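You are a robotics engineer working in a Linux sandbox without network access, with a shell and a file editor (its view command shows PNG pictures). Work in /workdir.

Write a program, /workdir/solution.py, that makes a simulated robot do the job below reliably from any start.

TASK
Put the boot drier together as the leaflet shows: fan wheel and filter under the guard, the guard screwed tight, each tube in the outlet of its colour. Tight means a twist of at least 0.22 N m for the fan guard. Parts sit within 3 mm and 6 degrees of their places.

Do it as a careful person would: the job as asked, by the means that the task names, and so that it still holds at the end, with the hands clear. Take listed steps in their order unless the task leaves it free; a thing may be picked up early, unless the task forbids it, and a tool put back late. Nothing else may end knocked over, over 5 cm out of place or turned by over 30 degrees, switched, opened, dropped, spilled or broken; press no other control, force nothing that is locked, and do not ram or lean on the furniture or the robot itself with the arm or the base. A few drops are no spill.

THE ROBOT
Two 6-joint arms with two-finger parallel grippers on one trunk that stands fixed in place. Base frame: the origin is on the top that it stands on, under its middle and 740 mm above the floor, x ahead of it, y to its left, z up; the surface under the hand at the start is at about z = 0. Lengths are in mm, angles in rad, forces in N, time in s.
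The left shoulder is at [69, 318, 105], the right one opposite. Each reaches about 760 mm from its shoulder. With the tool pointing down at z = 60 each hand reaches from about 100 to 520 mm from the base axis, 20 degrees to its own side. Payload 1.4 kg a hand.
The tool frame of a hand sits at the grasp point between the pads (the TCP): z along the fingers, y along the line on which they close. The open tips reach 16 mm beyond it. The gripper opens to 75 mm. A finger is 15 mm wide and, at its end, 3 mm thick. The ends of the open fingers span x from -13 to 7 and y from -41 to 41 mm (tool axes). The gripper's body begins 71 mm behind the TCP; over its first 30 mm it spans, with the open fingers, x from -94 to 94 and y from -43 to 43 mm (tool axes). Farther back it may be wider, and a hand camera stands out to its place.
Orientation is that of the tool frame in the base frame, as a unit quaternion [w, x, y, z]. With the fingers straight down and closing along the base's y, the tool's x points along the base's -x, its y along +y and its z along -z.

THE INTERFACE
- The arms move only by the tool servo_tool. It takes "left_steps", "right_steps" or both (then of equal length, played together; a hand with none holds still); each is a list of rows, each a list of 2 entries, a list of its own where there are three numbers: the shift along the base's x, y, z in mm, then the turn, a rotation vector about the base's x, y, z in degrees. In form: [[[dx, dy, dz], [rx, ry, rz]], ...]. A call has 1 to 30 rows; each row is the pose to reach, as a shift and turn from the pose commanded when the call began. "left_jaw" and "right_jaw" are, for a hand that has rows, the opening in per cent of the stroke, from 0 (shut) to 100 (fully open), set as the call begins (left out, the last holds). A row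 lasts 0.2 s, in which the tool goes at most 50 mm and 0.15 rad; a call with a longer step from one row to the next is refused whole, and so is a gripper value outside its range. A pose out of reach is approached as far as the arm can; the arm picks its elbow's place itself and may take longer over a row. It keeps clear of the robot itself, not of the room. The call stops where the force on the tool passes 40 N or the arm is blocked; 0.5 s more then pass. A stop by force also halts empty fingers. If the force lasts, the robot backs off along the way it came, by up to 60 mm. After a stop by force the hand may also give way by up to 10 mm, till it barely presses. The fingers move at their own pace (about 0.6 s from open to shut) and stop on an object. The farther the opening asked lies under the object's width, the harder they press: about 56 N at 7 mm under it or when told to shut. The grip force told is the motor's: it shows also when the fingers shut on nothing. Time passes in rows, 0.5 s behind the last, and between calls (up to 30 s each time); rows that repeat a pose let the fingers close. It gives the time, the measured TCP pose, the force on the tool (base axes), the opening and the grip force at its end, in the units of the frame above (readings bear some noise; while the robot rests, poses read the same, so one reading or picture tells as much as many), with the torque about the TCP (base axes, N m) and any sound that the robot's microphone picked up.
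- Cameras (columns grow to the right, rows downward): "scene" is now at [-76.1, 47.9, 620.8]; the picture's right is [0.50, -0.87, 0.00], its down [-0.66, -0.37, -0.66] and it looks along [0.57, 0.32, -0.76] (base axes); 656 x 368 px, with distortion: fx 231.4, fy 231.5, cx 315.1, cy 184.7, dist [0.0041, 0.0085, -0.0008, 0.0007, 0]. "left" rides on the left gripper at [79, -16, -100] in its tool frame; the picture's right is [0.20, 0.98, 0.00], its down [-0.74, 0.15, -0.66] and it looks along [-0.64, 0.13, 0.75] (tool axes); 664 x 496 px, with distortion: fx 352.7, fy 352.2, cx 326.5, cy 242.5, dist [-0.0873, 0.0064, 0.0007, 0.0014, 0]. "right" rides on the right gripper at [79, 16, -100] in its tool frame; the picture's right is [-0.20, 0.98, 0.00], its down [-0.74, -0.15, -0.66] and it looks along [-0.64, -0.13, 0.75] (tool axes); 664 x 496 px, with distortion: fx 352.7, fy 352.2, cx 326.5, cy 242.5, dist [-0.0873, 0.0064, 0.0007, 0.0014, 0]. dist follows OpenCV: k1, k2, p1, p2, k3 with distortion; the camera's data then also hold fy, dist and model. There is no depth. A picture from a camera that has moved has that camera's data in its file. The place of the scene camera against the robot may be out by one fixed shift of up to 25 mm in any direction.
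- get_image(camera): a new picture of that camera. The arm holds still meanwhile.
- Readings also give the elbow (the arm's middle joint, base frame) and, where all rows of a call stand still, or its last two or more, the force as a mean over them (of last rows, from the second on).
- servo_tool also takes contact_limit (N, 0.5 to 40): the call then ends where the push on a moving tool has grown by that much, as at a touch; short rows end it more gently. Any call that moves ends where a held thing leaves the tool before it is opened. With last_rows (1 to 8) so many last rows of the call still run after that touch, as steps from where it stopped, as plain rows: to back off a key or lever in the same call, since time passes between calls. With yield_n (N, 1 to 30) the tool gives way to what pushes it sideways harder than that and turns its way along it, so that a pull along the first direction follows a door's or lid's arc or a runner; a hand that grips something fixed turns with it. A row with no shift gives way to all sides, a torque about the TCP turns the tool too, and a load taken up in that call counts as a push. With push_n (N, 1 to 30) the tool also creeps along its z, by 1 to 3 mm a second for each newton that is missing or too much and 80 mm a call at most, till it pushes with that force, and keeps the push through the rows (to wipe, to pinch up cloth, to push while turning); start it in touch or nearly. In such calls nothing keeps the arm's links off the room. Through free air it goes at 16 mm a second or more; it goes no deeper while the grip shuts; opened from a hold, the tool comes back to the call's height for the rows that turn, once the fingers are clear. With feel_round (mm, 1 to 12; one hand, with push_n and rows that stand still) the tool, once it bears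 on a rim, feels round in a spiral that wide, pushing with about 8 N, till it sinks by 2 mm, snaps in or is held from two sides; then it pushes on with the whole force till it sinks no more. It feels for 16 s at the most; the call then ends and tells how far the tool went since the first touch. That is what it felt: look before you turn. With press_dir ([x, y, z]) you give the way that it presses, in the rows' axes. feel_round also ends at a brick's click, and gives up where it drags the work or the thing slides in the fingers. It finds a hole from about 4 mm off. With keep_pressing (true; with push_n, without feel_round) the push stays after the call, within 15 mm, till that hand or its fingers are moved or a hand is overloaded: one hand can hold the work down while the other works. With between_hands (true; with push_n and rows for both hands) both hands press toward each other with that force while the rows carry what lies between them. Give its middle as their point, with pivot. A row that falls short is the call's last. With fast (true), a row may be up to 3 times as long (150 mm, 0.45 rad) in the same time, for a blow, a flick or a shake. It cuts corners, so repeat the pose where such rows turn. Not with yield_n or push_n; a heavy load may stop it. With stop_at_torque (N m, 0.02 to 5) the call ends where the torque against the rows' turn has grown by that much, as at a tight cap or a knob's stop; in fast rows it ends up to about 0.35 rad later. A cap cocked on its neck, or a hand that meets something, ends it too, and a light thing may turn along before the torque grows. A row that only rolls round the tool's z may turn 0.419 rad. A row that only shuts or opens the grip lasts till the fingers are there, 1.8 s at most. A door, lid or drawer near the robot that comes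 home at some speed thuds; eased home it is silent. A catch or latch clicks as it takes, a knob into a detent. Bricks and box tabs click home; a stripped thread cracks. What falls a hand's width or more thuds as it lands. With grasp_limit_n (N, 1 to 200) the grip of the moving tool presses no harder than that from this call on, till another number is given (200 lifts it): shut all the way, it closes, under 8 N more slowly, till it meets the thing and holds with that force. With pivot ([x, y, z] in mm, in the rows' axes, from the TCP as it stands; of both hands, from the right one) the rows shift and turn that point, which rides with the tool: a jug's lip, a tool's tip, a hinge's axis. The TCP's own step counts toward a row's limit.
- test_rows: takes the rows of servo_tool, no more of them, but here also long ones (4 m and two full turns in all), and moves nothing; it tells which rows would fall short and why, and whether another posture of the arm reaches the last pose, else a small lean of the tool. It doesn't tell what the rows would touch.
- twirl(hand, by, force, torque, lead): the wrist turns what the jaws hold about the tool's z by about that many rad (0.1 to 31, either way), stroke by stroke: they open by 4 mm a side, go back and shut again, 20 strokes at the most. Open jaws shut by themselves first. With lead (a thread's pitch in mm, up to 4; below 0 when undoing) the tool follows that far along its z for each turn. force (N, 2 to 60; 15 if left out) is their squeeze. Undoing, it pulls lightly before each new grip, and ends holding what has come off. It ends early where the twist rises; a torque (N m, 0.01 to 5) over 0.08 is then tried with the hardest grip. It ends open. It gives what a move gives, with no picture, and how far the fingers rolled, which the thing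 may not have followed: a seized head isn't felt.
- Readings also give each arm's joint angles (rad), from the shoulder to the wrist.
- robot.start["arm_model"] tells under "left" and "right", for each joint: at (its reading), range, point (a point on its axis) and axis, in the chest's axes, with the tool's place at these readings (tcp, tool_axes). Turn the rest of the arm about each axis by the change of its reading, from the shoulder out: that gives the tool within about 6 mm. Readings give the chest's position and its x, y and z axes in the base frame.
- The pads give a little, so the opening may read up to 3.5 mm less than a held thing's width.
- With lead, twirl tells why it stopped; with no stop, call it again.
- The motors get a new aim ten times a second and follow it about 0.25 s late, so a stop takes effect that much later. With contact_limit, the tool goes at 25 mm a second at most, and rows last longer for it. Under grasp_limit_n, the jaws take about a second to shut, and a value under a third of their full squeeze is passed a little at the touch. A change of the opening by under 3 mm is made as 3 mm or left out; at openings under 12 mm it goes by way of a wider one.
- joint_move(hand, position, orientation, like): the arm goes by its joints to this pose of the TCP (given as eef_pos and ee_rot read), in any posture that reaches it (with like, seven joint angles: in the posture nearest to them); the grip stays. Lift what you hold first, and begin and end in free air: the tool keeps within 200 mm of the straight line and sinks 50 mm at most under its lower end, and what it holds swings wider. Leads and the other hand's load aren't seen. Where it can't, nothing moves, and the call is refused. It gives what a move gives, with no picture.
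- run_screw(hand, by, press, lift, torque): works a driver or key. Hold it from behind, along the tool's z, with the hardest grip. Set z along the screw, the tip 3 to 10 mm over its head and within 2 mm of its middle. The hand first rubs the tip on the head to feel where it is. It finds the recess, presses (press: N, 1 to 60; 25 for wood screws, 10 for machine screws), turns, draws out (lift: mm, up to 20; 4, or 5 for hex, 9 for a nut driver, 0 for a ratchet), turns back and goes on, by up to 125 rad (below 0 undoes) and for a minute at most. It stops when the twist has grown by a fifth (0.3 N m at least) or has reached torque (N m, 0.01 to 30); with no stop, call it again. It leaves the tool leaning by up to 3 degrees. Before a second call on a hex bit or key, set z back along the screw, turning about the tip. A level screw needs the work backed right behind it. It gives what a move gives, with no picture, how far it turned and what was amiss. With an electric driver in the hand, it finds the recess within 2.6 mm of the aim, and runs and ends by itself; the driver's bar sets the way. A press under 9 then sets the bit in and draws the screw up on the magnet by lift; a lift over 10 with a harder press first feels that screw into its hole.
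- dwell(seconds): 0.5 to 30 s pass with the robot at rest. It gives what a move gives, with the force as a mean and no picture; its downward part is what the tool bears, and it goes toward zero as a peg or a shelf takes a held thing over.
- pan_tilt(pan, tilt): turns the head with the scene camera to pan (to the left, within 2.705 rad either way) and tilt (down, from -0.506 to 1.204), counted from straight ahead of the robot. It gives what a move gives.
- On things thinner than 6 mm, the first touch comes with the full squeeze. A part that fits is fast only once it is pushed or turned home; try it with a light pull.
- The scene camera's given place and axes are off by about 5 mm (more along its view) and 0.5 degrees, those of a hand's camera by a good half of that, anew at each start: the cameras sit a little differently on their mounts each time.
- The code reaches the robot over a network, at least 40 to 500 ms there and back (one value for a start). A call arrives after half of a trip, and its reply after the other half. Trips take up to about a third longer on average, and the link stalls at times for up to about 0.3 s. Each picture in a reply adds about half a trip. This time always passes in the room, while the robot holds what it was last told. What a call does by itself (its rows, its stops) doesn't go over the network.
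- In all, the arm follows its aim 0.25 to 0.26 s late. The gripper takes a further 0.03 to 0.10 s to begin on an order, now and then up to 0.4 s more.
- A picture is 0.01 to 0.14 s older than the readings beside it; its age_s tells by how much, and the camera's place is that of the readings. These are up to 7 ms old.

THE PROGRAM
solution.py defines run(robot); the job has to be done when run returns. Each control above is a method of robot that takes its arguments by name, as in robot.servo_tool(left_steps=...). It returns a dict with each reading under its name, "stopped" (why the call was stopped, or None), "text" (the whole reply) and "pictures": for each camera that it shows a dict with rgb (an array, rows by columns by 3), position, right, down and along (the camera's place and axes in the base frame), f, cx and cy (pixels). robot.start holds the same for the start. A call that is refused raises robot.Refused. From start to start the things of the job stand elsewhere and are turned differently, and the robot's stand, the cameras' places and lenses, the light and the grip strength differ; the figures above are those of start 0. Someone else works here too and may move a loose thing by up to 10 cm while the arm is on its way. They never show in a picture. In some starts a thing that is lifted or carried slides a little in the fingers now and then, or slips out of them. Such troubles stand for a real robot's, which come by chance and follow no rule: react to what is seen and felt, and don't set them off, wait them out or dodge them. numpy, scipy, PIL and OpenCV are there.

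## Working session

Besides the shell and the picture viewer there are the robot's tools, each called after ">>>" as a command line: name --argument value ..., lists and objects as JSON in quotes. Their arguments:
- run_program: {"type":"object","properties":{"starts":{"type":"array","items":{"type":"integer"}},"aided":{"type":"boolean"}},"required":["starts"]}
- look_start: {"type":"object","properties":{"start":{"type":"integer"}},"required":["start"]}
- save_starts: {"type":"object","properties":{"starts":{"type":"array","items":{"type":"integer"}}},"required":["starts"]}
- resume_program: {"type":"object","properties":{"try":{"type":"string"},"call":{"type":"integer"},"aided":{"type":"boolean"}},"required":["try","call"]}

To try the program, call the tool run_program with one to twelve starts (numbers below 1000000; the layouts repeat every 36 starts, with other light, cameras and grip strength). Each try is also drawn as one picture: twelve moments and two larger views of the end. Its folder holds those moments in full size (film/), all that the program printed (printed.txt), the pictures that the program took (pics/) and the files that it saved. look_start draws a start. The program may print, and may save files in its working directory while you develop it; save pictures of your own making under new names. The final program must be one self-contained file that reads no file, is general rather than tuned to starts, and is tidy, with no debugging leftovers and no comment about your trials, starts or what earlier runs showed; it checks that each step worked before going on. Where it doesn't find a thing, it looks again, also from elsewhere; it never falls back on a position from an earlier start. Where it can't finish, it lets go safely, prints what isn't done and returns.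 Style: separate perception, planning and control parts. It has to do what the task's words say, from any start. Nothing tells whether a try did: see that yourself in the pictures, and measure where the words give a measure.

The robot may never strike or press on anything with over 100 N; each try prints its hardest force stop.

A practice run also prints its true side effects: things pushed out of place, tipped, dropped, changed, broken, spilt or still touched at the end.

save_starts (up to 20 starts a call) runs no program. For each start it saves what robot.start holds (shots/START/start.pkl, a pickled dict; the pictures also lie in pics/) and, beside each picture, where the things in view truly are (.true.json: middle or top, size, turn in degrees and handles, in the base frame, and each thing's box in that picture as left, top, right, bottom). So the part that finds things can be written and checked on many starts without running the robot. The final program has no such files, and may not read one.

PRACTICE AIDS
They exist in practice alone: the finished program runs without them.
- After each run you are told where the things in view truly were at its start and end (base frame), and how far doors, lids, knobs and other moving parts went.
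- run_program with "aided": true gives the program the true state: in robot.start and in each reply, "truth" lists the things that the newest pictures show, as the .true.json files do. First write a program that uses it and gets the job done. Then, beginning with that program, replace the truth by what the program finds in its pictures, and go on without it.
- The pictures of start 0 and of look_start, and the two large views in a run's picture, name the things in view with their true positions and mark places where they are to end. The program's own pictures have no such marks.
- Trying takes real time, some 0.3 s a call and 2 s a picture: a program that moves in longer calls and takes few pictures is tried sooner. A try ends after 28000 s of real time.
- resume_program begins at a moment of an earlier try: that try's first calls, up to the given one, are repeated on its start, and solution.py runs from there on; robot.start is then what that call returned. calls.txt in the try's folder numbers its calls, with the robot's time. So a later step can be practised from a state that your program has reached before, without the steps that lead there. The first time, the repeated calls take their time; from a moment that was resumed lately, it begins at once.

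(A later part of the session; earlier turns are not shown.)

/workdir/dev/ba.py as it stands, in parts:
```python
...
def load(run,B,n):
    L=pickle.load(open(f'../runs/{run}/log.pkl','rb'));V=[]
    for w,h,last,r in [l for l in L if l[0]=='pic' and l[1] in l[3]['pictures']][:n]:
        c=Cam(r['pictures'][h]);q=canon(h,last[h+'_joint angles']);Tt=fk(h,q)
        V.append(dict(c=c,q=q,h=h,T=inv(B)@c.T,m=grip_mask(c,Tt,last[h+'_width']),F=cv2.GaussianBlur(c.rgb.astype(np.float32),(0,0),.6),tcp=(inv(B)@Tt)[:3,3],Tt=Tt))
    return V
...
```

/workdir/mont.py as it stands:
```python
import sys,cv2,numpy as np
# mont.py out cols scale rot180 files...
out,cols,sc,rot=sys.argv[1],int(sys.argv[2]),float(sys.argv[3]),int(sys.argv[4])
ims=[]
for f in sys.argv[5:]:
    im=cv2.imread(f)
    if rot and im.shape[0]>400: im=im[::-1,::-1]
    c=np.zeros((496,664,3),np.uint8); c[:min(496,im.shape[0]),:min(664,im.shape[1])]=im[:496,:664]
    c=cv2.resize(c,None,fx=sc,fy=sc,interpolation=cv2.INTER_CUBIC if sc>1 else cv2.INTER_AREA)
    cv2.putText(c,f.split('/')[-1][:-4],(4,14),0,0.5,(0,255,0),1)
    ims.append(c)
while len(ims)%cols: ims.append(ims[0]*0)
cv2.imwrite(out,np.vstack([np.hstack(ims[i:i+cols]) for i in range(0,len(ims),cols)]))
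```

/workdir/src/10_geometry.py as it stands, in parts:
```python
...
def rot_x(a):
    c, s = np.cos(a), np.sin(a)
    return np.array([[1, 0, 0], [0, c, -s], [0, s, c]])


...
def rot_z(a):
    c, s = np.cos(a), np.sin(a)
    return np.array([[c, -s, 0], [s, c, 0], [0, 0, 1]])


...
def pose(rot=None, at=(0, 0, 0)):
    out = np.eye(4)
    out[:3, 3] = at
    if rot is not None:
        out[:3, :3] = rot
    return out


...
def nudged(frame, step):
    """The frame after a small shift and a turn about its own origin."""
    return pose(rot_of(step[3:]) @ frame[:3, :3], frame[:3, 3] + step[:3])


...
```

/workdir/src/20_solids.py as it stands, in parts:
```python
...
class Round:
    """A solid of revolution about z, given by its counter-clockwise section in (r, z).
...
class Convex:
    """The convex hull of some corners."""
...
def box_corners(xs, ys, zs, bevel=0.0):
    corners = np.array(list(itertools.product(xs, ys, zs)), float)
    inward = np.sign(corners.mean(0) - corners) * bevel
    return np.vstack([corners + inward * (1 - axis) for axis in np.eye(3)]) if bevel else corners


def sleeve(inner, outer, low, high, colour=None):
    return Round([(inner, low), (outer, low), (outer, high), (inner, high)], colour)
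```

```bash
cd /workdir && cat src/35_track.py dev/lib.py dev/mot.py dev/prof.py
```

```text
# ======================================================================================
# Perception: fitting the models to a hand camera's picture
# ======================================================================================


def painted_pixels(view, camera, pieces, blockers):
    """The pixels at which the solids should show their colour."""
    eye, points = camera[:3, 3], []
    for solid, frame in pieces:
        facing = (solid.skin_normals * unit(local(frame, eye) - solid.skin)).sum(1) > 0.25
        points.append(apply(frame, solid.skin[facing & solid.painted]))
    points = thinned(np.vstack(points), 90)
    pixels = view.project(points, camera)
    keep = view.shows(pixels)
    keep[keep] = unhidden(points[keep], eye, blockers)
    return pixels[keep]


def thinned(rows, most):
    if len(rows) <= most:
        return rows
    return rows[np.sort(np.random.default_rng(0).choice(len(rows), most, replace=False))]


def colour_groups(thing, frame):
    """The solids of a thing that are sought together, as lists of pieces."""
    pieces = thing.pieces(frame)
    if thing.kind is BASE:
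        return [[piece] for piece in pieces if piece[0].colour in HUES]
    return [pieces]


class Fit:
    """Fits a camera's pose and the poses of some things to one picture.

    The unknowns are six steps for the camera and six for each thing; prior is their covariance.
    """

    EDGE_CONTRAST = 0.035

    def __init__(self, view, things, prior, others=()):
        self.view, self.things, self.prior, self.others = view, things, prior, list(others)
        self.pull = np.zeros(len(prior))
        self.information = np.zeros_like(prior)
        self.quality = {}

    @property
    def steps(self):
        return (self.prior @ self.pull).reshape(-1, 6)

    @property
    def camera(self):
        return nudged(self.view.frame, self.steps[0])

    def frame(self, thing):
        return nudged(thing.frame, self.steps[1 + self.things.index(thing)])

    def blockers(self):
        return self.others + [p for thing in self.things for p in thing.pieces(self.frame(thing))]

    def run(self):
        """Fits, and returns the things that were seen where the fit puts them."""
        things = list(self.things)
        sightings = [sighting for thing in things for sighting in self._sightings(thing)]
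        for _ in range(3):
            self.pull[:] = 0
            rough = [s for s in sightings if s[0] in things]
            for softness in (40, 16, 8, 4):
                self._solve([self._sighting_rows(*s[:3], softness) for s in rough])
            for reach in (6, 5, 4, 3, 2, 2):
                self._solve([self._edge_rows(thing, reach) for thing in things])
            self.quality.update({thing: self._quality(thing) for thing in things})
            good = [thing for thing in things if self.quality[thing] >= 1]
            if len(good) == len(things):
                return good
            things = good
        self.pull[:], self.information[:] = 0, 0
        return []

    def _slopes(self, thing, points, normals):
        """How far the points move along their picture normals with each unknown."""
        camera, index = self.camera, 6 + 6 * self.things.index(thing)
        moved = self.view.project(points[:, None] + 0.05 * np.eye(3), camera)
        slope = ((moved - self.view.project(points, camera)[:, None]) * normals[:, None]).sum(2) / 0.05
        rows = np.zeros((len(points), len(self.prior)))
        rows[:, :6] = -np.c_[slope, np.cross(points - camera[:3, 3], slope)]
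        rows[:, index:index + 6] = np.c_[slope, np.cross(points - self.frame(thing)[:3, 3], slope)]
        return rows

    def _sightings(self, thing):
        """Slides each outline over the picture: (thing, point on it, pixel where it fits best)."""
        view, blockers = self.view, self.blockers()
        for pieces in colour_groups(thing, thing.frame):
            outline = Outline(view, view.frame, pieces, blockers)
            inner = painted_pixels(view, view.frame, pieces, blockers)
            if outline.share < 0.3 or len(inner) < 5:
                continue
            point = outline.points.mean(0)
            slopes = self._slopes(thing, np.array([point, point]), np.eye(2))
            doubt = slopes @ self.prior @ slopes.T + np.eye(2)
            reach = np.clip(3.2 * np.sqrt(np.diag(doubt)), 3, 90)
            xs, ys = (np.arange(-r, r + 0.1, max(1.0, r / 30)) for r in reach)
            shifts = np.stack(np.meshgrid(xs, ys), -1).reshape(-1, 1, 2)
            edge = thinned(np.c_[outline.pixels, outline.normals], 120)
            colour = sample(view.likeness(pieces[0][0].colour), inner + shifts).mean(1)
            merit = (view.edginess(edge[:, :2] + shifts, edge[:, 2:]).mean(1) + colour
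                     - 0.015 * (shifts @ np.linalg.inv(doubt) * shifts).sum((1, 2)))
            if colour[merit.argmax()] > 0.3:
                yield thing, local(thing.frame, point), view.project(point) + shifts[merit.argmax(), 0]

    def _sighting_rows(self, thing, point, pixel, softness):
        point = apply(self.frame(thing), point)
        miss = pixel - self.view.project(point, self.camera)
        weight = 1 / (1 + (miss @ miss) / softness ** 2) / 2.0 ** 2
        return self._slopes(thing, np.array([point, point]), np.eye(2)), miss, np.full(2, weight)

    def _edge_rows(self, thing, reach):
        outline = Outline(self.view, self.camera, thing.pieces(self.frame(thing)), self.blockers())
        count = len(outline.points)
        if count < 8:
            return np.zeros((0, len(self.prior))), np.zeros(0), np.zeros(0)
        miss, contrast = self.view.edges_near(outline.pixels, outline.normals, reach)
        worth = min(1.0, (80 if thing.kind is BASE else 30) / count) / 0.6 ** 2
        weight = worth * ramp(contrast - self.EDGE_CONTRAST, 0.04) / (1 + (3 * miss / reach) ** 2)
        return self._slopes(thing, outline.points, outline.normals), miss, weight

    def _solve(self, blocks):
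        self.information[:] = 0
        drive = np.zeros(len(self.prior))
        for rows, miss, weight in blocks:
            self.information += rows.T @ (rows * weight[:, None])
            drive += rows.T @ (weight * miss)
        self.pull = np.linalg.solve(self.information @ self.prior + np.eye(len(drive)),
                                    drive + self.information @ self.steps.ravel())

    def _quality(self, thing):
        """At least 1 where both the contour and the colour of the thing are there."""
        view, camera, blockers = self.view, self.camera, self.blockers()
        pieces = thing.pieces(self.frame(thing))
        outline = Outline(view, camera, pieces, blockers)
        inner = painted_pixels(view, camera, pieces[:1], blockers)
        if len(outline.points) < 12 or len(inner) < 3:
            return 0.0
        miss, contrast = view.edges_near(outline.pixels, outline.normals, 2.5)
        edges = np.mean((abs(miss) < 1.2) & (contrast > self.EDGE_CONTRAST))
        colour = sample(view.likeness(pieces[0][0].colour), inner[None]).mean()
        return min(edges / 0.55, colour / 0.3)


class Belief:
    """One covariance over the errors of the arms, of the scene camera and of the things."""

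    def __init__(self):
        self.slots, self.covariance = {}, np.zeros((0, 0))

    def enter(self, item, spreads, source=None, slopes=None):
        """Starts an item afresh; with slopes, it also shares the errors of source."""
        if item not in self.slots:
            self.slots[item] = len(self.covariance) + np.arange(len(spreads))
            self.covariance = np.pad(self.covariance, (0, len(spreads)))
        slot, mapping = self.slots[item], np.eye(len(self.covariance))
        mapping[slot] = 0
        if source is not None:
            mapping[np.ix_(slot, self.slots[source])] = slopes
        self.covariance = mapping @ self.covariance @ mapping.T
        self.covariance[slot, slot] += np.square(spreads)

    def doubt(self, thing):
        """How unsure the place of a thing is."""
        slot = self.slots[thing][:3]
        return float(np.sqrt(self.covariance[slot, slot].max()))

    def loosen(self, things, spreads):
        """Allows for the things having moved, as one body, about the first one."""
        slopes = np.zeros((len(self.covariance), 6))
        for thing in things:
            slopes[self.slots[thing]] = carried_along(thing.foot - things[0].foot) * spreads
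        self.covariance += slopes @ slopes.T

    def update(self, view, arm, q, things, others):
        """Corrects everything by a hand camera's picture; returns the things seen in it."""
        self._forget_leftover(arm, q)
        view.frame = arm.camera(q)
        mapping = np.zeros((6 + 6 * len(things), len(self.covariance)))
        mapping[:6, self.slots[arm]] = arm.camera_slopes(q)
        for k, thing in enumerate(things):
            mapping[6 + 6 * k:12 + 6 * k, self.slots[thing]] = np.eye(6)
        shared = self.covariance @ mapping.T
        fit = Fit(view, things, mapping @ shared, others)
        seen = fit.run()
        gain = np.linalg.solve(fit.information @ fit.prior + np.eye(len(mapping)), fit.information)
        self.covariance -= shared @ (gain + gain.T) / 2 @ shared.T
        steps = shared @ fit.pull
        for item, slot in self.slots.items():
            item.nudge(steps[slot])
        view.frame = arm.camera(q)
        view.fit = fit  # DEV
        return seen

    def _forget_leftover(self, arm, q):
        kept = np.exp(-length(q - arm.last_posture) / 1.0 - 0.03)
        slot, arm.last_posture = self.slots[arm][arm.LEFTOVER], q
        arm.errors[arm.LEFTOVER] *= kept
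        self.covariance[slot] *= kept
        self.covariance[:, slot] *= kept
        self.covariance[slot, slot] += (1 - kept ** 2) * arm.SPREAD[arm.LEFTOVER] ** 2


def carried_along(lever):
    """How a point at this lever follows the small steps of the body that it is on."""
    slopes = np.eye(6)
    slopes[:3, 3:] = np.cross(np.eye(3), lever).T
    return slopes


def find_camera_mount(views, told_mount, width):
    """Where a hand camera truly sits on its gripper, from the fingertips in its pictures."""
    pieces = finger_pieces(FINGERTIPS, pose(), width)

    def contour(mount):
        outline = Outline(views[0], mount, pieces, [])
        keep = outline.points[:, 2] > -14
        return outline.points[keep], outline.pixels[keep], outline.normals[keep]

    points, _, normals = contour(told_mount)
    shifts = np.array(list(itertools.product(np.arange(-8, 8.1, 0.6), repeat=3)))
    pixels = views[0].project(points - shifts[:, None], told_mount)
    merit = sum(view.edginess(pixels, normals).mean(1) for view in views)
    mount = shifted(told_mount, shifts[merit.argmax()])
    for reach in (4, 3, 3, 2, 2):
        points, pixels, normals = contour(mount)
        moved = views[0].project(points[:, None] - 0.05 * np.eye(3), mount)
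        slopes = np.tile(((moved - pixels[:, None]) * normals[:, None]).sum(2) / 0.05, (len(views), 1))
        miss, contrast = np.hstack([view.edges_near(pixels, normals, reach) for view in views])
        weight = (contrast > 0.1) / (1 + (4 * miss / reach) ** 2)
        mount = shifted(mount, np.linalg.solve(slopes.T @ (slopes * weight[:, None]) + 0.05 * np.eye(3),
                                               slopes.T @ (weight * miss)))
    return mount


import glob,pickle,json,time,sys
exec(compile(''.join(open(f).read() for f in sorted(glob.glob('/workdir/src/[1-8]*.py'))),'sol','exec'))
from scipy.optimize import least_squares
np.set_printoptions(suppress=True,linewidth=170,precision=2)
def show(view,pixels,box=None,S=440,turn=True,gamma=.7):
    if box is None:
        lo,hi=pixels.min(0),pixels.max(0);c=(lo+hi)/2;h=(hi-lo).max()/2+12
    else: c,h=np.array(box[:2]),box[2]
    k=S/(2*h);M=np.array([[k,0,S/2-k*c[0]],[0,k,S/2-k*c[1]]])
    im=cv2.warpAffine(view.rgb,M,(S,S),flags=cv2.INTER_CUBIC);im=(255*(im/255.)**gamma).astype(np.uint8)
    for u in pixels@M[:,:2].T+M[:,2]: cv2.circle(im,tuple(np.round(u*8).astype(int).tolist()),8,(255,0,255),-1,cv2.LINE_AA,3)
    return im[::-1,::-1].copy() if turn else im
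def sheet(ims,cols,f='/workdir/pics/a.png'):
    ims=list(ims)
    while len(ims)%cols: ims.append(ims[0]*0)
    cv2.imwrite(f,np.vstack([np.hstack(ims[i:i+cols]) for i in range(0,len(ims),cols)])[...,::-1])
LOG=[]
class Arm:
    def __init__(s,robot,h):
        s.r=robot;s.h=h;s.last=robot.start
        s.q=canon(h,s.last[h+'_joint angles'])
    def sync(s):
        T=fk(s.h,s.q)
        s.last=s.r.joint_move(hand=s.h,position=list(T[:3,3]),orientation=R2q(T[:3,:3]),like=uncanon(s.h,s.q))
        s.rep('sync')
    def rep(s,w):
        q=canon(s.h,s.last[s.h+'_joint angles'])
        print(w,s.h[0],'t',s.last['t'],fk(s.h,s.q)[:3,3].round(),'dp',(np.array(s.last[s.h+'_eef_pos'])-fk(s.h,s.q)[:3,3]).round(1),'dq',np.round((q-s.q)*1000).astype(int),s.last[s.h+'_contact_force'],s.last['stopped'] or '',[k for k in s.last if 'reach' in k])
        LOG.append((w,s.h,s.q.copy(),s.last))
    def go(s,p,R,**kw):
        q=ik(s.h,pose(R,p))
        if not ok(q): print('unreachable',p);return False
        s.goq(q,**kw);return True
    def goq(s,q,hold=1,**kw):
        T0=fk(s.h,s.q)
        for n in range(1,60):
            Ts=[fk(s.h,s.q+(q-s.q)*i/n) for i in range(n+1)]
            if all(np.linalg.norm(a[:3,3]-b[:3,3])<35 and np.linalg.norm(rv(a[:3,:3].T@b[:3,:3]))<0.14 for a,b in zip(Ts,Ts[1:])): break
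        if n>27:
            s.goq((q+s.q)/2,**kw);return s.goq(q)
        rows=[[list(T[:3,3]-T0[:3,3]),list(np.degrees(rv(T[:3,:3]@T0[:3,:3].T)))] for T in Ts[1:]]
        rows+=[rows[-1]]*hold
        s.last=s.r.servo_tool(**{s.h+'_steps':rows},**kw)
        s.q=q.copy();s.rep('go')
        if s.last['stopped']: raise SystemError
    def pic(s,cam=None):
        r=s.r.get_image(camera=cam or s.h);LOG.append(('pic',s.h,s.last,r));return r
from lib import *
from kin import canon
d=pickle.load(open('../shots/4/start.pkl','rb'));h='right'
L=[l for l in pickle.load(open('../runs/005_start4/log.pkl','rb')) if l[0]=='pic']
V=[View(l[3]['pictures'][h]) for l in L]
X=inverse(pose(np.array(d['arm_model'][h]['tool_axes']).T,d[h+'_eef_pos']))@View(d['pictures'][h]).told
arm=ArmModel(h,X);arm.mount=find_camera_mount(V[:3],X,75);print((arm.mount-X)[:3,3],(find_camera_mount(V[26:29],X,75)-X)[:3,3])
tr=[(WHEEL,234,-161,0,-55),(FILTER,284,-245,0,0),(POT,156,-149,0,0),(POT,310,-362,0,0),(GLOVE_TUBE,162,68,10,0),(GLOVE_TUBE,214,22,10,0),(BOOT_TUBE,215,128,10,0),(BOOT_TUBE,267,81,10,0),(GLOVE_NOZZLE,633,-332,6,0),(GLOVE_NOZZLE,667,-393,6,0),(BOOT_NOZZLE,704,-294,6,0),(BOOT_NOZZLE,737,-355,6,0),(GUARD,357,-294,0,0),(BASE,403,-134,0,-45),(TUBE_BOARD,215,75,0,-42),(NOZZLE_HOLDER,685,-344,0,-61)]
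T=[Thing(k,pose(rot_z(a*DEG),(x,y,z))) for k,x,y,z,a in tr]
B=Belief();B.enter(arm,arm.SPREAD)
for t in T: B.enter(t,[1,1,.1,.001,.001,.01])
obs={}
for i,v in enumerate(V):
    t0=time.time();q=solve_joints(h,v.told@inverse(X));v.frame=arm.camera(q)
    for so,f in gripper_pieces(arm.tool(q),75): v.cover(apply(f,so.corners),4)
    bl=[p for t in T for p in t.pieces()]
    th=[t for t in T if t.kind.tracked and length(t.middle-v.frame[:3,3])<400 and Outline(v,v.frame,t.pieces(),bl).share>(.1 if t.kind is BASE else .3)]
    seen=B.update(v,arm,q,th,[p for t in T if t not in th for p in t.pieces()])
    if i<4 or i>24: print(i,round(time.time()-t0,1),v.fit.steps[0,:3],v.fit.steps[0,3:]/DEG,' '.join(f"{''.join(w[0] for w in t.kind.name.split())}{v.fit.quality[t]:.1f}" for t in th))
    for t in th:
        o=Outline(v,v.frame,t.pieces(),[p for t in T for p in t.pieces()])
        obs.setdefault(t.kind.name,[]).append((length(t.middle-v.frame[:3,3])/o.share**.3,i,o.pixels,inverse(t.frame)@v.frame))
for t,r in zip(T,tr): print(t.kind.name,t.foot-r[1:4])
ims=[]
for k,o in obs.items():
    if k!='blower base':
        for _,i,u,_ in sorted(o,key=lambda x:x[0])[:1 if k[-4:] in('tube',' pot','uard') else 2]: ims.append(show(V[i],u))
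sheet(ims,4);pickle.dump(obs,open('obs.pkl','wb'))
```

View /workdir/start0/pics/000_scene.png

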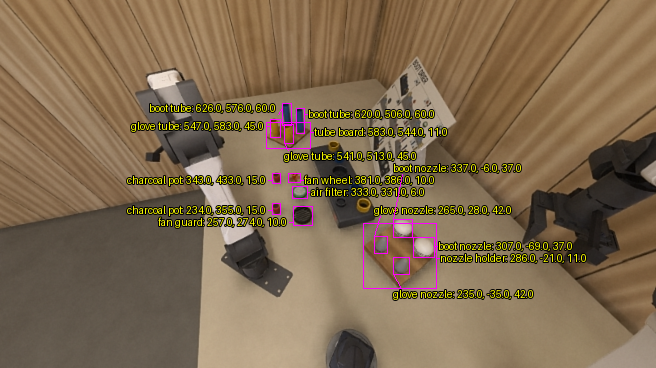

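```bash
cd /workdir && ls shots/0 shots/0/pics start0 start0/pics pics runs/005_start4 runs/005_start4/pics | head -120; cat shots/0/pics/*scene.true.json | head -c 5000; cat dev/kin.py
```

```text
pics:
a.png
m0.png
m1.png
m2.png

runs/005_start4:
calls.txt
film
film.png
log.pkl
pics
printed.txt
solution.py

runs/005_start4/pics:
000_left.json
000_left.png
000_right.json
000_right.png
000_scene.json
000_scene.png
005_right.json
005_right.png
007_right.json
007_right.png
010_right.json
010_right.png
012_right.json
012_right.png
015_right.json
015_right.png
017_right.json
017_right.png
020_right.json
020_right.png
022_right.json
022_right.png
025_right.json
025_right.png
027_right.json
027_right.png
029_right.json
029_right.png
032_right.json
032_right.png
034_right.json
034_right.png
037_right.json
037_right.png
039_right.json
039_right.png
041_right.json
041_right.png
044_right.json
044_right.png
046_right.json
046_right.png
049_right.json
049_right.png
051_right.json
051_right.png
053_right.json
053_right.png
056_right.json
056_right.png
058_right.json
058_right.png
061_right.json
061_right.png
063_right.json
063_right.png
066_right.json
066_right.png
069_right.json
069_right.png
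071_right.json
071_right.png
074_right.json
074_right.png
076_right.json
076_right.png
081_right.json
081_right.png
083_right.json
083_right.png
086_right.json
086_right.png
088_right.json
088_right.png
093_right.json
093_right.png
095_right.json
095_right.png
098_right.json
098_right.png
102_right.json
102_right.png
105_right.json
105_right.png
107_right.json
107_right.png
109_right.json
109_right.png
113_right.json
113_right.png
115_right.json
115_right.png
117_right.json
117_right.png
119_right.json
119_right.png
124_right.json
124_right.png
126_right.json
126_right.png
129_right.json
129_right.png

shots/0:
{"time_s": 0.0, "things": [{"name": "fan wheel", "centre": [381.0, 386.0, 10.0], "size": [43.0, 42.0, 20.0], "yaw": -122.0, "tilt": 0, "foot_top_z": [0.0, 20.0], "box": [288, 173, 300, 182]}, {"name": "air filter", "centre": [333.0, 331.0, 6.0], "size": [52.0, 52.0, 12.0], "yaw": -120.0, "tilt": 0, "foot_top_z": [0.0, 12.0], "box": [292, 186, 307, 198]}, {"name": "charcoal pot", "centre": [343.0, 433.0, 15.0], "size": [24.0, 24.0, 30.0], "yaw": -97.0, "tilt": 0, "foot_top_z": [0.0, 30.0], "box": [272, 173, 280, 183]}, {"name": "charcoal pot", "centre": [234.0, 355.0, 15.0], "size": [24.0, 24.0, 30.0], "yaw": -172.0, "tilt": 0, "foot_top_z": [0.0, 30.0], "box": [272, 203, 280, 214]}, {"name": "glove tube", "centre": [547.0, 583.0, 45.0], "size": [30.0, 29.0, 70.0], "yaw": -95.0, "tilt": 0, "foot_top_z": [10.0, 80.0], "box": [270, 119, 280, 137]}, {"name": "glove nozzle", "centre": [265.0, 28.0, 42.0], "size": [32.0, 32.0, 71.0], "yaw": -115.0, "tilt": 0, "foot_top_z": [6.0, 77.0], "box": [374, 236, 387, 253]}, {"name": "boot tube", "centre": [626.0, 576.0, 60.0], "size": [30.0, 29.0, 100.0], "yaw": -95.0, "tilt": 0, "foot_top_z": [10.0, 110.0], "box": [282, 103, 291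, 125]}, {"name": "boot nozzle", "centre": [337.0, -6.0, 37.0], "size": [48.0, 48.0, 62.0], "yaw": -115.0, "tilt": 0, "foot_top_z": [6.0, 68.0], "box": [393, 219, 412, 237]}, {"name": "boot tube", "centre": [620.0, 506.0, 60.0], "size": [30.0, 29.0, 100.0], "yaw": -95.0, "tilt": 0, "foot_top_z": [10.0, 110.0], "box": [296, 108, 304, 133]}, {"name": "boot nozzle", "centre": [307.0, -69.0, 37.0], "size": [48.0, 48.0, 62.0], "yaw": -115.0, "tilt": 0, "foot_top_z": [6.0, 68.0], "box": [413, 237, 434, 257]}, {"name": "glove tube", "centre": [541.0, 513.0, 45.0], "size": [30.0, 29.0, 70.0], "yaw": -95.0, "tilt": 0, "foot_top_z": [10.0, 80.0], "box": [284, 124, 293, 143]}, {"name": "glove nozzle", "centre": [235.0, -35.0, 42.0], "size": [32.0, 32.0, 71.0], "yaw": -115.0, "tilt": 0, "foot_top_z": [6.0, 77.0], "box": [393, 257, 409, 274]}, {"name": "fan guard", "centre": [257.0, 274.0, 10.0], "size": [60.0, 57.0, 19.0], "yaw": -127.0, "tilt": 0, "foot_top_z": [0.0, 19.0], "box": [293, 206, 312, 225]}, {"name": "nozzle holder", "centre": [286.0, -21.0, 11.0], "size": [130.0, 140.0, 22.0], "yaw": -115.0, "tilt": 0, "foot_top_z": [0.0, 22.0], "box": [363, 223, 436, 288]}, {"name": "tube board", "centre": [583.0, 544.0, 11.0], "size": [130.0, 140.0, 21.0], "yaw": -95.0, "tilt": 0, "foot_top_z": [0.0, 21.0], "box": [266, 122, 310, 148]}]}import numpy as np, pickle, time
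from scipy.spatial.transform import Rotation as Rot
def q2R(q): return Rot.from_quat([q[1],q[2],q[3],q[0]]).as_matrix()
def R2q(R):
    q=Rot.from_matrix(R).as_quat(); return [q[3],q[0],q[1],q[2]]
def rx(a): c,s=np.cos(a),np.sin(a); return np.array([[1,0,0],[0,c,-s],[0,s,c]])
def ry(a): c,s=np.cos(a),np.sin(a); return np.array([[c,0,s],[0,1,0],[-s,0,c]])
def rz(a): c,s=np.cos(a),np.sin(a); return np.array([[c,-s,0],[s,c,0],[0,0,1]])
def pose(R=np.eye(3),p=(0,0,0)):
    T=np.eye(4);T[:3,:3]=R;T[:3,3]=p;return T
def inv(T): return pose(T[:3,:3].T,-T[:3,:3].T@T[:3,3])
def rv(R): return Rot.from_matrix(R).as_rotvec()
def ex(v): return Rot.from_rotvec(v).as_matrix()
D=np.radians
def ori(yaw,tilt=0,roll=0): return rz(D(yaw))@ry(np.pi-D(tilt))@rz(D(roll))
SG={'left':-1,'right':1}
LO=np.array([-2.5,-1.53589,0.03491,-1.53589,-1.53589,-2.05949]);HI=np.array([2.5,2.05949,3.05433,1.53589,1.53589,2.05949])
def canon(h,j):
    s=SG[h];return np.array([s*j[0],j[1],j[3],j[4],s*(j[5]-np.pi/2),s*j[6]])
def uncanon(h,q):
    s=SG[h];return [s*q[0],q[1],0,q[2],q[3],s*q[4]+np.pi/2,s*q[5]]
def frames(h,q):
    F=[pose(rz(q[0]),(60,-300*SG[h],105))]
    for R,p in ((ry(q[1]),(20,0,0)),(ry(q[2]),(0,0,264)),(ry(q[3]),(-60,0,245)),(rx(q[4]),(0,0,74)),(rz(q[5]),(0,0,0)),(np.eye(3),(44,0,166.3))):
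        F.append(F[-1]@pose(R,p))
    return F
def fk(h,q): return frames(h,q)[-1]
def ik(h,T):
    R=T[:3,:3];w=T[:3,3]-R@[44,0,166.3]-[60,-300*SG[h],105]
    t=np.arctan2(w[1],w[0]);M=rz(-t)@R
    a=np.arcsin(-M[1,2]);phi=np.arctan2(M[0,2],M[2,2]);b=np.arctan2(M[1,0],M[1,1])
    phi=(phi+1.2)%(2*np.pi)-1.2
    r=np.hypot(w[0],w[1])-20-74*np.sin(phi);z=w[2]-74*np.cos(phi)
    L1,L2=264,np.hypot(60,245);c=(r*r+z*z-L1*L1-L2*L2)/(2*L1*L2)
    if abs(c)>1: return None
    e=np.arccos(c);q1=np.arctan2(r,z)-np.arctan2(L2*np.sin(e),L1+L2*c);q2=e+np.arctan2(60,245)
    return np.array([t,q1,q2,phi-q1-q2,a,b])
def ok(q,m=0.03): return q is not None and np.all(q>LO+m) and np.all(q<HI-m) and q[2]>0.45
```

```bash
cd /workdir && python mont.py pics/m0.png 4 0.6 1 $(ls runs/005_start4/pics/*_right.png | awk 'NR%4==2') && python -c "
import pickle
d=pickle.load(open('shots/0/start.pkl','rb'))
print(d.keys()); print(d['pictures']['scene'].keys()); print(d['text'][:1500])"
```

```text
dict_keys(['stopped', 'text', 't', 'left_eef_pos', 'left_ee_rot', 'left_contact_force', 'left_torque', 'left_width', 'left_grip_force', 'left_joint angles', 'left_elbow', 'right_eef_pos', 'right_ee_rot', 'right_contact_force', 'right_torque', 'right_width', 'right_grip_force', 'right_joint angles', 'right_elbow', 'chest position', 'chest axes', 'head pan, tilt', 'pictures', 'arm_model'])
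dict_keys(['position', 'right', 'down', 'along', 'f', 'cx', 'cy', 'fy', 'dist', 'model', 'age_s', 'rgb'])
t: 0.0
left_eef_pos: [187.1, 628.7, 116.4]
left_ee_rot: [-0.003, -0.002, 1.0, 0.008]
left_contact_force: [-0.6, 1.1, -0.8]
left_torque: [-0.01, 0.0, 0.01]
left_width: 74.9
left_grip_force: 0.1
left_joint angles: [-1.086, 0.372, 0.0, 1.417, 1.342, 1.583, -1.082]
left_elbow: [114.0, 402.1, 350.8]
right_eef_pos: [394.4, -296.6, 121.4]
right_ee_rot: [-0.023, 0.001, 1.0, 0.002]
right_contact_force: [0.1, 0.2, 0.8]
right_torque: [0.02, 0.01, -0.01]
right_width: 74.9
right_grip_force: 0.0
right_joint angles: [0.007, 0.464, 0.0, 1.276, 1.45, 1.567, 0.009]
right_elbow: [198.1, -298.8, 341.0]
chest position: [-0.1, -0.1, 105.0]
chest axes: [[1.0, 0.0, 0.0], [0.0, 1.0, 0.0], [0.0, 0.0, 1.0]]
head pan, tilt: [0.518, 0.857]
```

View /workdir/pics/m0.png

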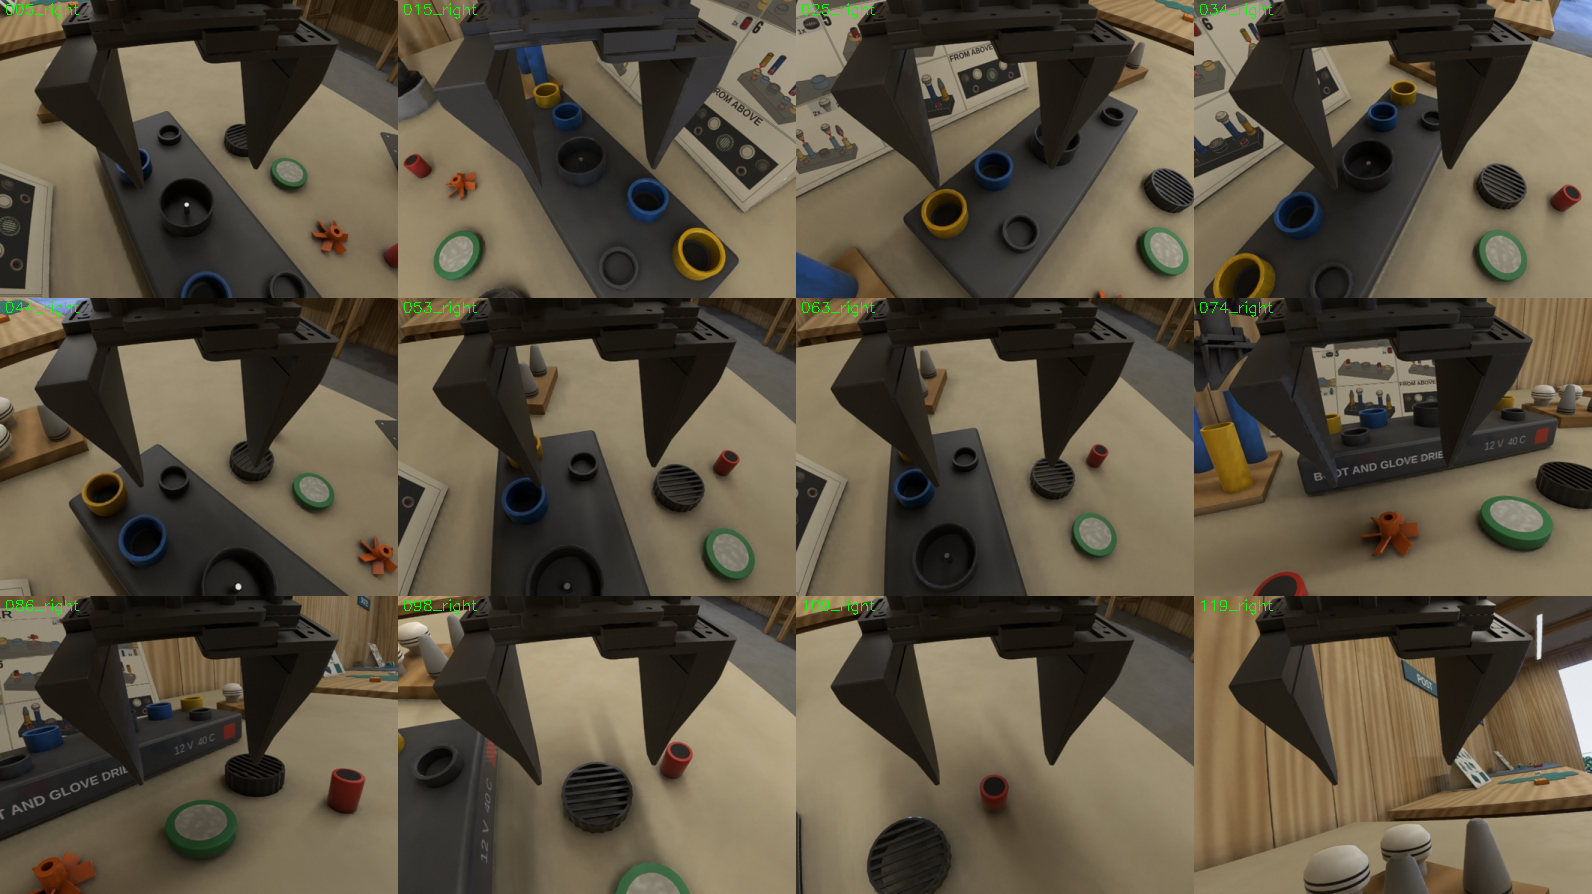

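```bash
cd /workdir && cat > src/25_things.py <<'EOF'
class Kind:
    """A kind of thing: its solids, each with its offset, and how it can be held.

    grips lists, the best first: the height of the grip on the axis, the width there, and how
    far beyond the TCP the pads take it. tilts is the range of the fingers' angle to the axis.
    """

    def __init__(self, name, solids, grips=(), tilts=(0, 90), tracked=True):
        self.name, self.grips, self.tilts, self.tracked = name, grips, tilts, tracked
        pairs = [solid if isinstance(solid, tuple) else (solid, (0, 0)) for solid in solids]
        self.pieces = [(solid, np.array([*at, 0.0])) for solid, at in pairs]
        self.colour = self.pieces[0][0].colour
        self.skin = np.vstack([solid.skin + at for solid, at in self.pieces])
        self.height = self.skin[:, 2].max()
        self.radius = np.hypot(self.skin[:, 0], self.skin[:, 1]).max()
        self.extent = np.hypot(self.radius, self.height / 2)


class Thing:
    """A thing in the room with its estimated pose; the origin is the middle of its foot."""

    def __init__(self, kind, frame, carrier=None):
        self.kind, self.frame, self.carrier = kind, frame, carrier

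    @property
    def foot(self):
        return self.frame[:3, 3]

    @property
    def axis(self):
        return self.frame[:3, 2]

    @property
    def middle(self):
        return self.foot + self.axis * self.kind.height / 2

    def nudge(self, step):
        self.frame = nudged(self.frame, step)

    def pieces(self, frame=None):
        frame = self.frame if frame is None else frame
        return [(solid, frame @ pose(at=at)) for solid, at in self.kind.pieces]


def fan_blades():
    blade = box_corners((6, 21.5), (-5.1, 5.1), (-0.7, 0.7)) @ rot_x(42 * DEG).T + UP * 5.3
    return [Convex(blade @ rot_z(k * np.pi / 3).T, "orange", 4.0) for k in range(6)]


DECK = 46.0
WELL_AT, WELL_TOP, SHAFT_TOP = (0.0, 0.9), 70.0, 62.0
SOCKETS_AT, SOCKET_TOP = ((-108.2, -32.6), (108.2, -32.6)), 54.4
BOOT_OUTLETS_AT = ((-77.5, 27.0), (77.5, 27.0))
GLOVE_OUTLETS_AT, OUTLET_TOP = ((-140.8, 27.0), (140.8, 27.0)), 65.5

BASE = Kind("blower base", [
    Convex(box_corners((-169.6, 169.6), (-59.5, 59.5), (0, DECK), 2.3), "dark"),
    (sleeve(24.0, 26.4, DECK, WELL_TOP), WELL_AT),
    (Round([(0, DECK), (2.2, DECK), (2.2, SHAFT_TOP), (0, SHAFT_TOP)]), WELL_AT),
    *[(sleeve(12.4, 15.4, DECK, SOCKET_TOP), at) for at in SOCKETS_AT],
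    *[(sleeve(15.6, 19.05, DECK, OUTLET_TOP, "blue"), at) for at in BOOT_OUTLETS_AT],
    *[(sleeve(15.6, 19.05, DECK, OUTLET_TOP, "yellow"), at) for at in GLOVE_OUTLETS_AT]])
WHEEL = Kind("fan wheel", [
    Round([(3.2, 0), (7, 0), (7, 20), (3.2, 20)], "orange", [(3.2, 20)], [3]), *fan_blades()],
    [(16.5, 14, 11)], (10, 30))
FILTER = Kind("air filter", [
    Round([(0, 0), (22.6, 0), (22.6, 4), (26, 4), (26, 11.4), (25.4, 12), (19, 12), (0, 12)],
          "green", [(19.05, 12.2)], [0, 6])],
    [(9.5, 52, 11.5)], (0, 20))
GUARD = Kind("fan guard", [
    Round([(26.8, 0), (29.9, 0), (29.9, 15.5), (29.1, 18.5), (0, 18.5), (0, 16), (26.8, 16)], "dark")],
    [(11.5, 60, 7)], (0, 0))
POT = Kind("charcoal pot", [
    Round([(0, 0), (11, 0), (12, 1), (12, 29), (11, 30), (9, 30), (0, 30)], "red", [(9, 30)], [5])],
    [(22, 24, 6)], (0, 60))
BOOT_TUBE = Kind("boot tube", [sleeve(12.1, 14.9, 0, 100, "blue")],
                 [(65, 29.8, 4), (78, 29.8, 5), (90, 29.8, 8)])
GLOVE_TUBE = Kind("glove tube", [sleeve(12.1, 14.9, 0, 70, "yellow")],
                  [(50, 29.8, 4), (62, 29.8, 8)])
BOOT_NOZZLE = Kind("boot nozzle", [
    Round([(0, 0), (11.6, 0), (11.6, 16), (16.1, 16), (16.1, 28), (24, 36.2), (24, 50), (17.2, 58.9),
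           (7.6, 61.8), (0, 61.8)], "white", [(24.2, z) for z in (40, 42, 45, 47)], [0, 2, 3, 4, 5])],
    [(44, 48, 6)])
GLOVE_NOZZLE = Kind("glove nozzle", [
    Round([(0, 0), (11.6, 0), (11.6, 16), (16.1, 16), (15.8, 31), (7, 67.8), (3.9, 71), (0, 71)],
          "grey", [(16.2, z) for z in (20, 22, 25, 27)], [0, 2, 3])],
    [(27, 32, 8), (36, 32, 7), (46, 28, 7)])
TUBE_BOARD = Kind("tube board", [
    Convex(box_corners((-65, 65), (-70, 70), (0, 10)), "wood"),
    *[(Round([(0, 10), (11, 10), (11, 21), (0, 21)]), at)
      for at in itertools.product((-35, 35), (-40, 40))]], tracked=False)
NOZZLE_HOLDER = Kind("nozzle holder", [Convex(box_corners((-65, 65), (-70, 70), (0, 22)), "wood")],
                     tracked=False)
LEAFLET = Kind("leaflet", [
    Convex([(x, y, z) for x in (-210, 210) for y, z in ((-96, 0), (96, 0), (96, 265), (85, 265))],
           "white", 30.0)], tracked=False)

EOF
python - <<'EOF'
import json,glob,numpy as np
for s in (0,4,13,21):
    T={}
    for f in glob.glob(f'/workdir/shots/{s}/pics/*.true.json'):
        for t in json.load(open(f))['things']: T[(t['name'],tuple(t['centre']))]=t
    for rack,ks in(('tube board','tube'),('nozzle holder','nozzle')):
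        r=[t for t in T.values() if t['name']==rack]
        if not r: continue
        r=r[0];a=np.radians(r['yaw']);R=np.array([[np.cos(a),np.sin(a)],[-np.sin(a),np.cos(a)]])
        print(s,rack,[(t['name'][:5],(R@(np.array(t['centre'][:2])-r['centre'][:2])).round().tolist()) for t in T.values() if t['name'].endswith(' '+ks)])
    print({k[0] for k in T})
EOF
cat lst.py; cat runs/006_start21/printed.txt | head -20; ls runs/002_start1 runs/002_start1/*
```

```text
0 tube board [('glove', [-36.0, -39.0]), ('boot ', [-36.0, 40.0]), ('boot ', [35.0, 40.0]), ('glove', [35.0, -39.0])]
0 nozzle holder [('glove', [-36.0, -40.0]), ('boot ', [-35.0, 40.0]), ('boot ', [35.0, 39.0]), ('glove', [34.0, -40.0])]
{'nozzle holder', 'boot tube', 'tube board', 'air filter', 'fan wheel', 'boot nozzle', 'fan guard', 'glove tube', 'charcoal pot', 'glove nozzle'}
4 tube board [('glove', [-35.0, -41.0]), ('boot ', [-35.0, 39.0]), ('boot ', [35.0, 39.0]), ('glove', [35.0, -40.0])]
4 nozzle holder [('glove', [-36.0, -40.0]), ('boot ', [-35.0, 41.0]), ('boot ', [35.0, 40.0]), ('glove', [34.0, -39.0])]
{'nozzle holder', 'boot tube', 'tube board', 'air filter', 'fan wheel', 'boot nozzle', 'fan guard', 'glove tube', 'blower base', 'charcoal pot', 'glove nozzle'}
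13 nozzle holder [('glove', [-35.0, -40.0]), ('boot ', [-35.0, 41.0]), ('boot ', [35.0, 40.0]), ('glove', [35.0, -41.0])]
{'nozzle holder', 'boot tube', 'air filter', 'fan wheel', 'boot nozzle', 'fan guard', 'glove tube', 'leaflet', 'charcoal pot', 'glove nozzle'}
21 tube board [('boot ', [-36.0, 40.0]), ('boot ', [35.0, 40.0])]
21 nozzle holder [('glove', [-35.0, -40.0]), ('boot ', [-35.0, 41.0]), ('boot ', [35.0, 40.0]), ('glove', [34.0, -40.0])]
{'nozzle holder', 'boot tube', 'tube board', 'air filter', 'fan wheel', 'boot nozzle', 'fan guard', 'blower base', 'leaflet', 'charcoal pot', 'glove nozzle'}
import json,pickle,numpy as np,cv2
names=set()
ims=[]
for s in range(36):
    d=pickle.load(open(f'shots/{s}/start.pkl','rb'))
    T={}
    for c in ['scene','left','right']:
        for t in json.load(open(f'shots/{s}/pics/000_{c}.true.json'))['things']:
            T[(t['name'],tuple(t.get('centre',t.get('top',[]))))]=t
            names.add(t['name'])
    def g(n): return ' '.join(f"({int(t['centre'][0])},{int(t['centre'][1])},{int(t['yaw'])})" for k,t in T.items() if k[0]==n)
    print(s,'W',g('fan wheel'),'F',g('air filter'),'G',g('fan guard'),'TB',g('tube board'),'NH',g('nozzle holder'),'L',g('leaflet'),'P',g('charcoal pot'),np.round(d['left_eef_pos'][:2]),np.round(d['right_eef_pos'][:2]),d['head pan, tilt'])
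    ims.append(d['pictures']['scene']['rgb'])
print(names)
for k in range(3):
    m=np.vstack([np.hstack(ims[k*12+r*3:k*12+r*3+3]) for r in range(4)])
    cv2.imwrite(f'pics/m{k}.png',m[...,::-1])
sync l t 0.8 [396. 297. 109.] dp [-0.1  0.1  0.1] dq [0 0 0 0 0 0] [0.7, -0.7, -0.1]  []
[]
go l t 5.0 [400. 297. 300.] dp [0.2 0.4 2. ] dq [-1  1 -6  4 -2 -2] [-1.6, 1.3, -3.2]  []
go l t 9.0 [157.  25. 513.] dp [ 0.  -1.4  0.1] dq [-5  6 -4  0 -6  2] [-0.7, -0.7, -0.4]  []
unreachable [157.075  24.579 512.512]
go l t 12.7 [157.  25. 513.] dp [ 1.3  0.  -0.9] dq [17 -2  3  1 22 -2] [0.6, -0.5, 1.0]  []
go l t 16.4 [157.  25. 513.] dp [ 0.9 -0.4 -0.6] dq [-1  0  3 -3 -4  7] [-0.2, 0.4, -1.2]  []
unreachable [157.075  24.579 512.512]
go l t 20.1 [157.  25. 513.] dp [ 1.1 -0.1 -0.5] dq [10  3 -4  4 10 -5] [-0.4, -0.4, -2.5]  []
go l t 22.1 [157.  25. 513.] dp [ 0.6 -0.3 -0.5] dq [ 8  3 -4  4 10 -5] [-0.7, -0.2, 0.1]  []
15.0
go l t 24.0 [157.  25. 513.] dp [ 0.7 -0.2 -0.4] dq [ 8  3 -4  4 10  0] [0.7, -0.6, 0.5]  []
30.0
go l t 25.9 [157.  25. 513.] dp [ 0.8 -0.2 -0.4] dq [ 8  3 -4  4 10  0] [0.7, 0.3, -0.3]  []
45.0
go l t 27.7 [157.  25. 513.] dp [ 0.9 -0.2 -0.4] dq [ 8  3 -4  4 10  0] [0.9, -0.2, 0.6]  []
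60.0
go l t 31.4 [400. 297. 300.] dp [ 1.  -0.   3.4] dq [ -2   8 -18  11  -3   5] [0.4, -0.4, 1.6]  []
go l t 33.8 [400. 100. 170.] dp [ 0.1  1.2 -1.3] dq [  2  -7  13 -10  -1  -1] [-1.6, -0.3, -1.1]  []
go l t 34.8 [401. 100. 170.] dp [-0.4  0.7 -0.2] dq [ -1  -8  12 -10  -3  -2] [2.1, -0.5, 2.6]  []
runs/002_start1:
pics

runs/002_start1/pics:
000_left.json
000_left.png
000_right.json
000_right.png
000_scene.json
000_scene.png
```

```bash
cd /workdir && python mont.py pics/m0.png 2 1.2 0 shots/21/pics/000_scene.png shots/34/pics/000_scene.png shots/4/pics/000_scene.png shots/13/pics/000_scene.png
```

```text
(no output)
```

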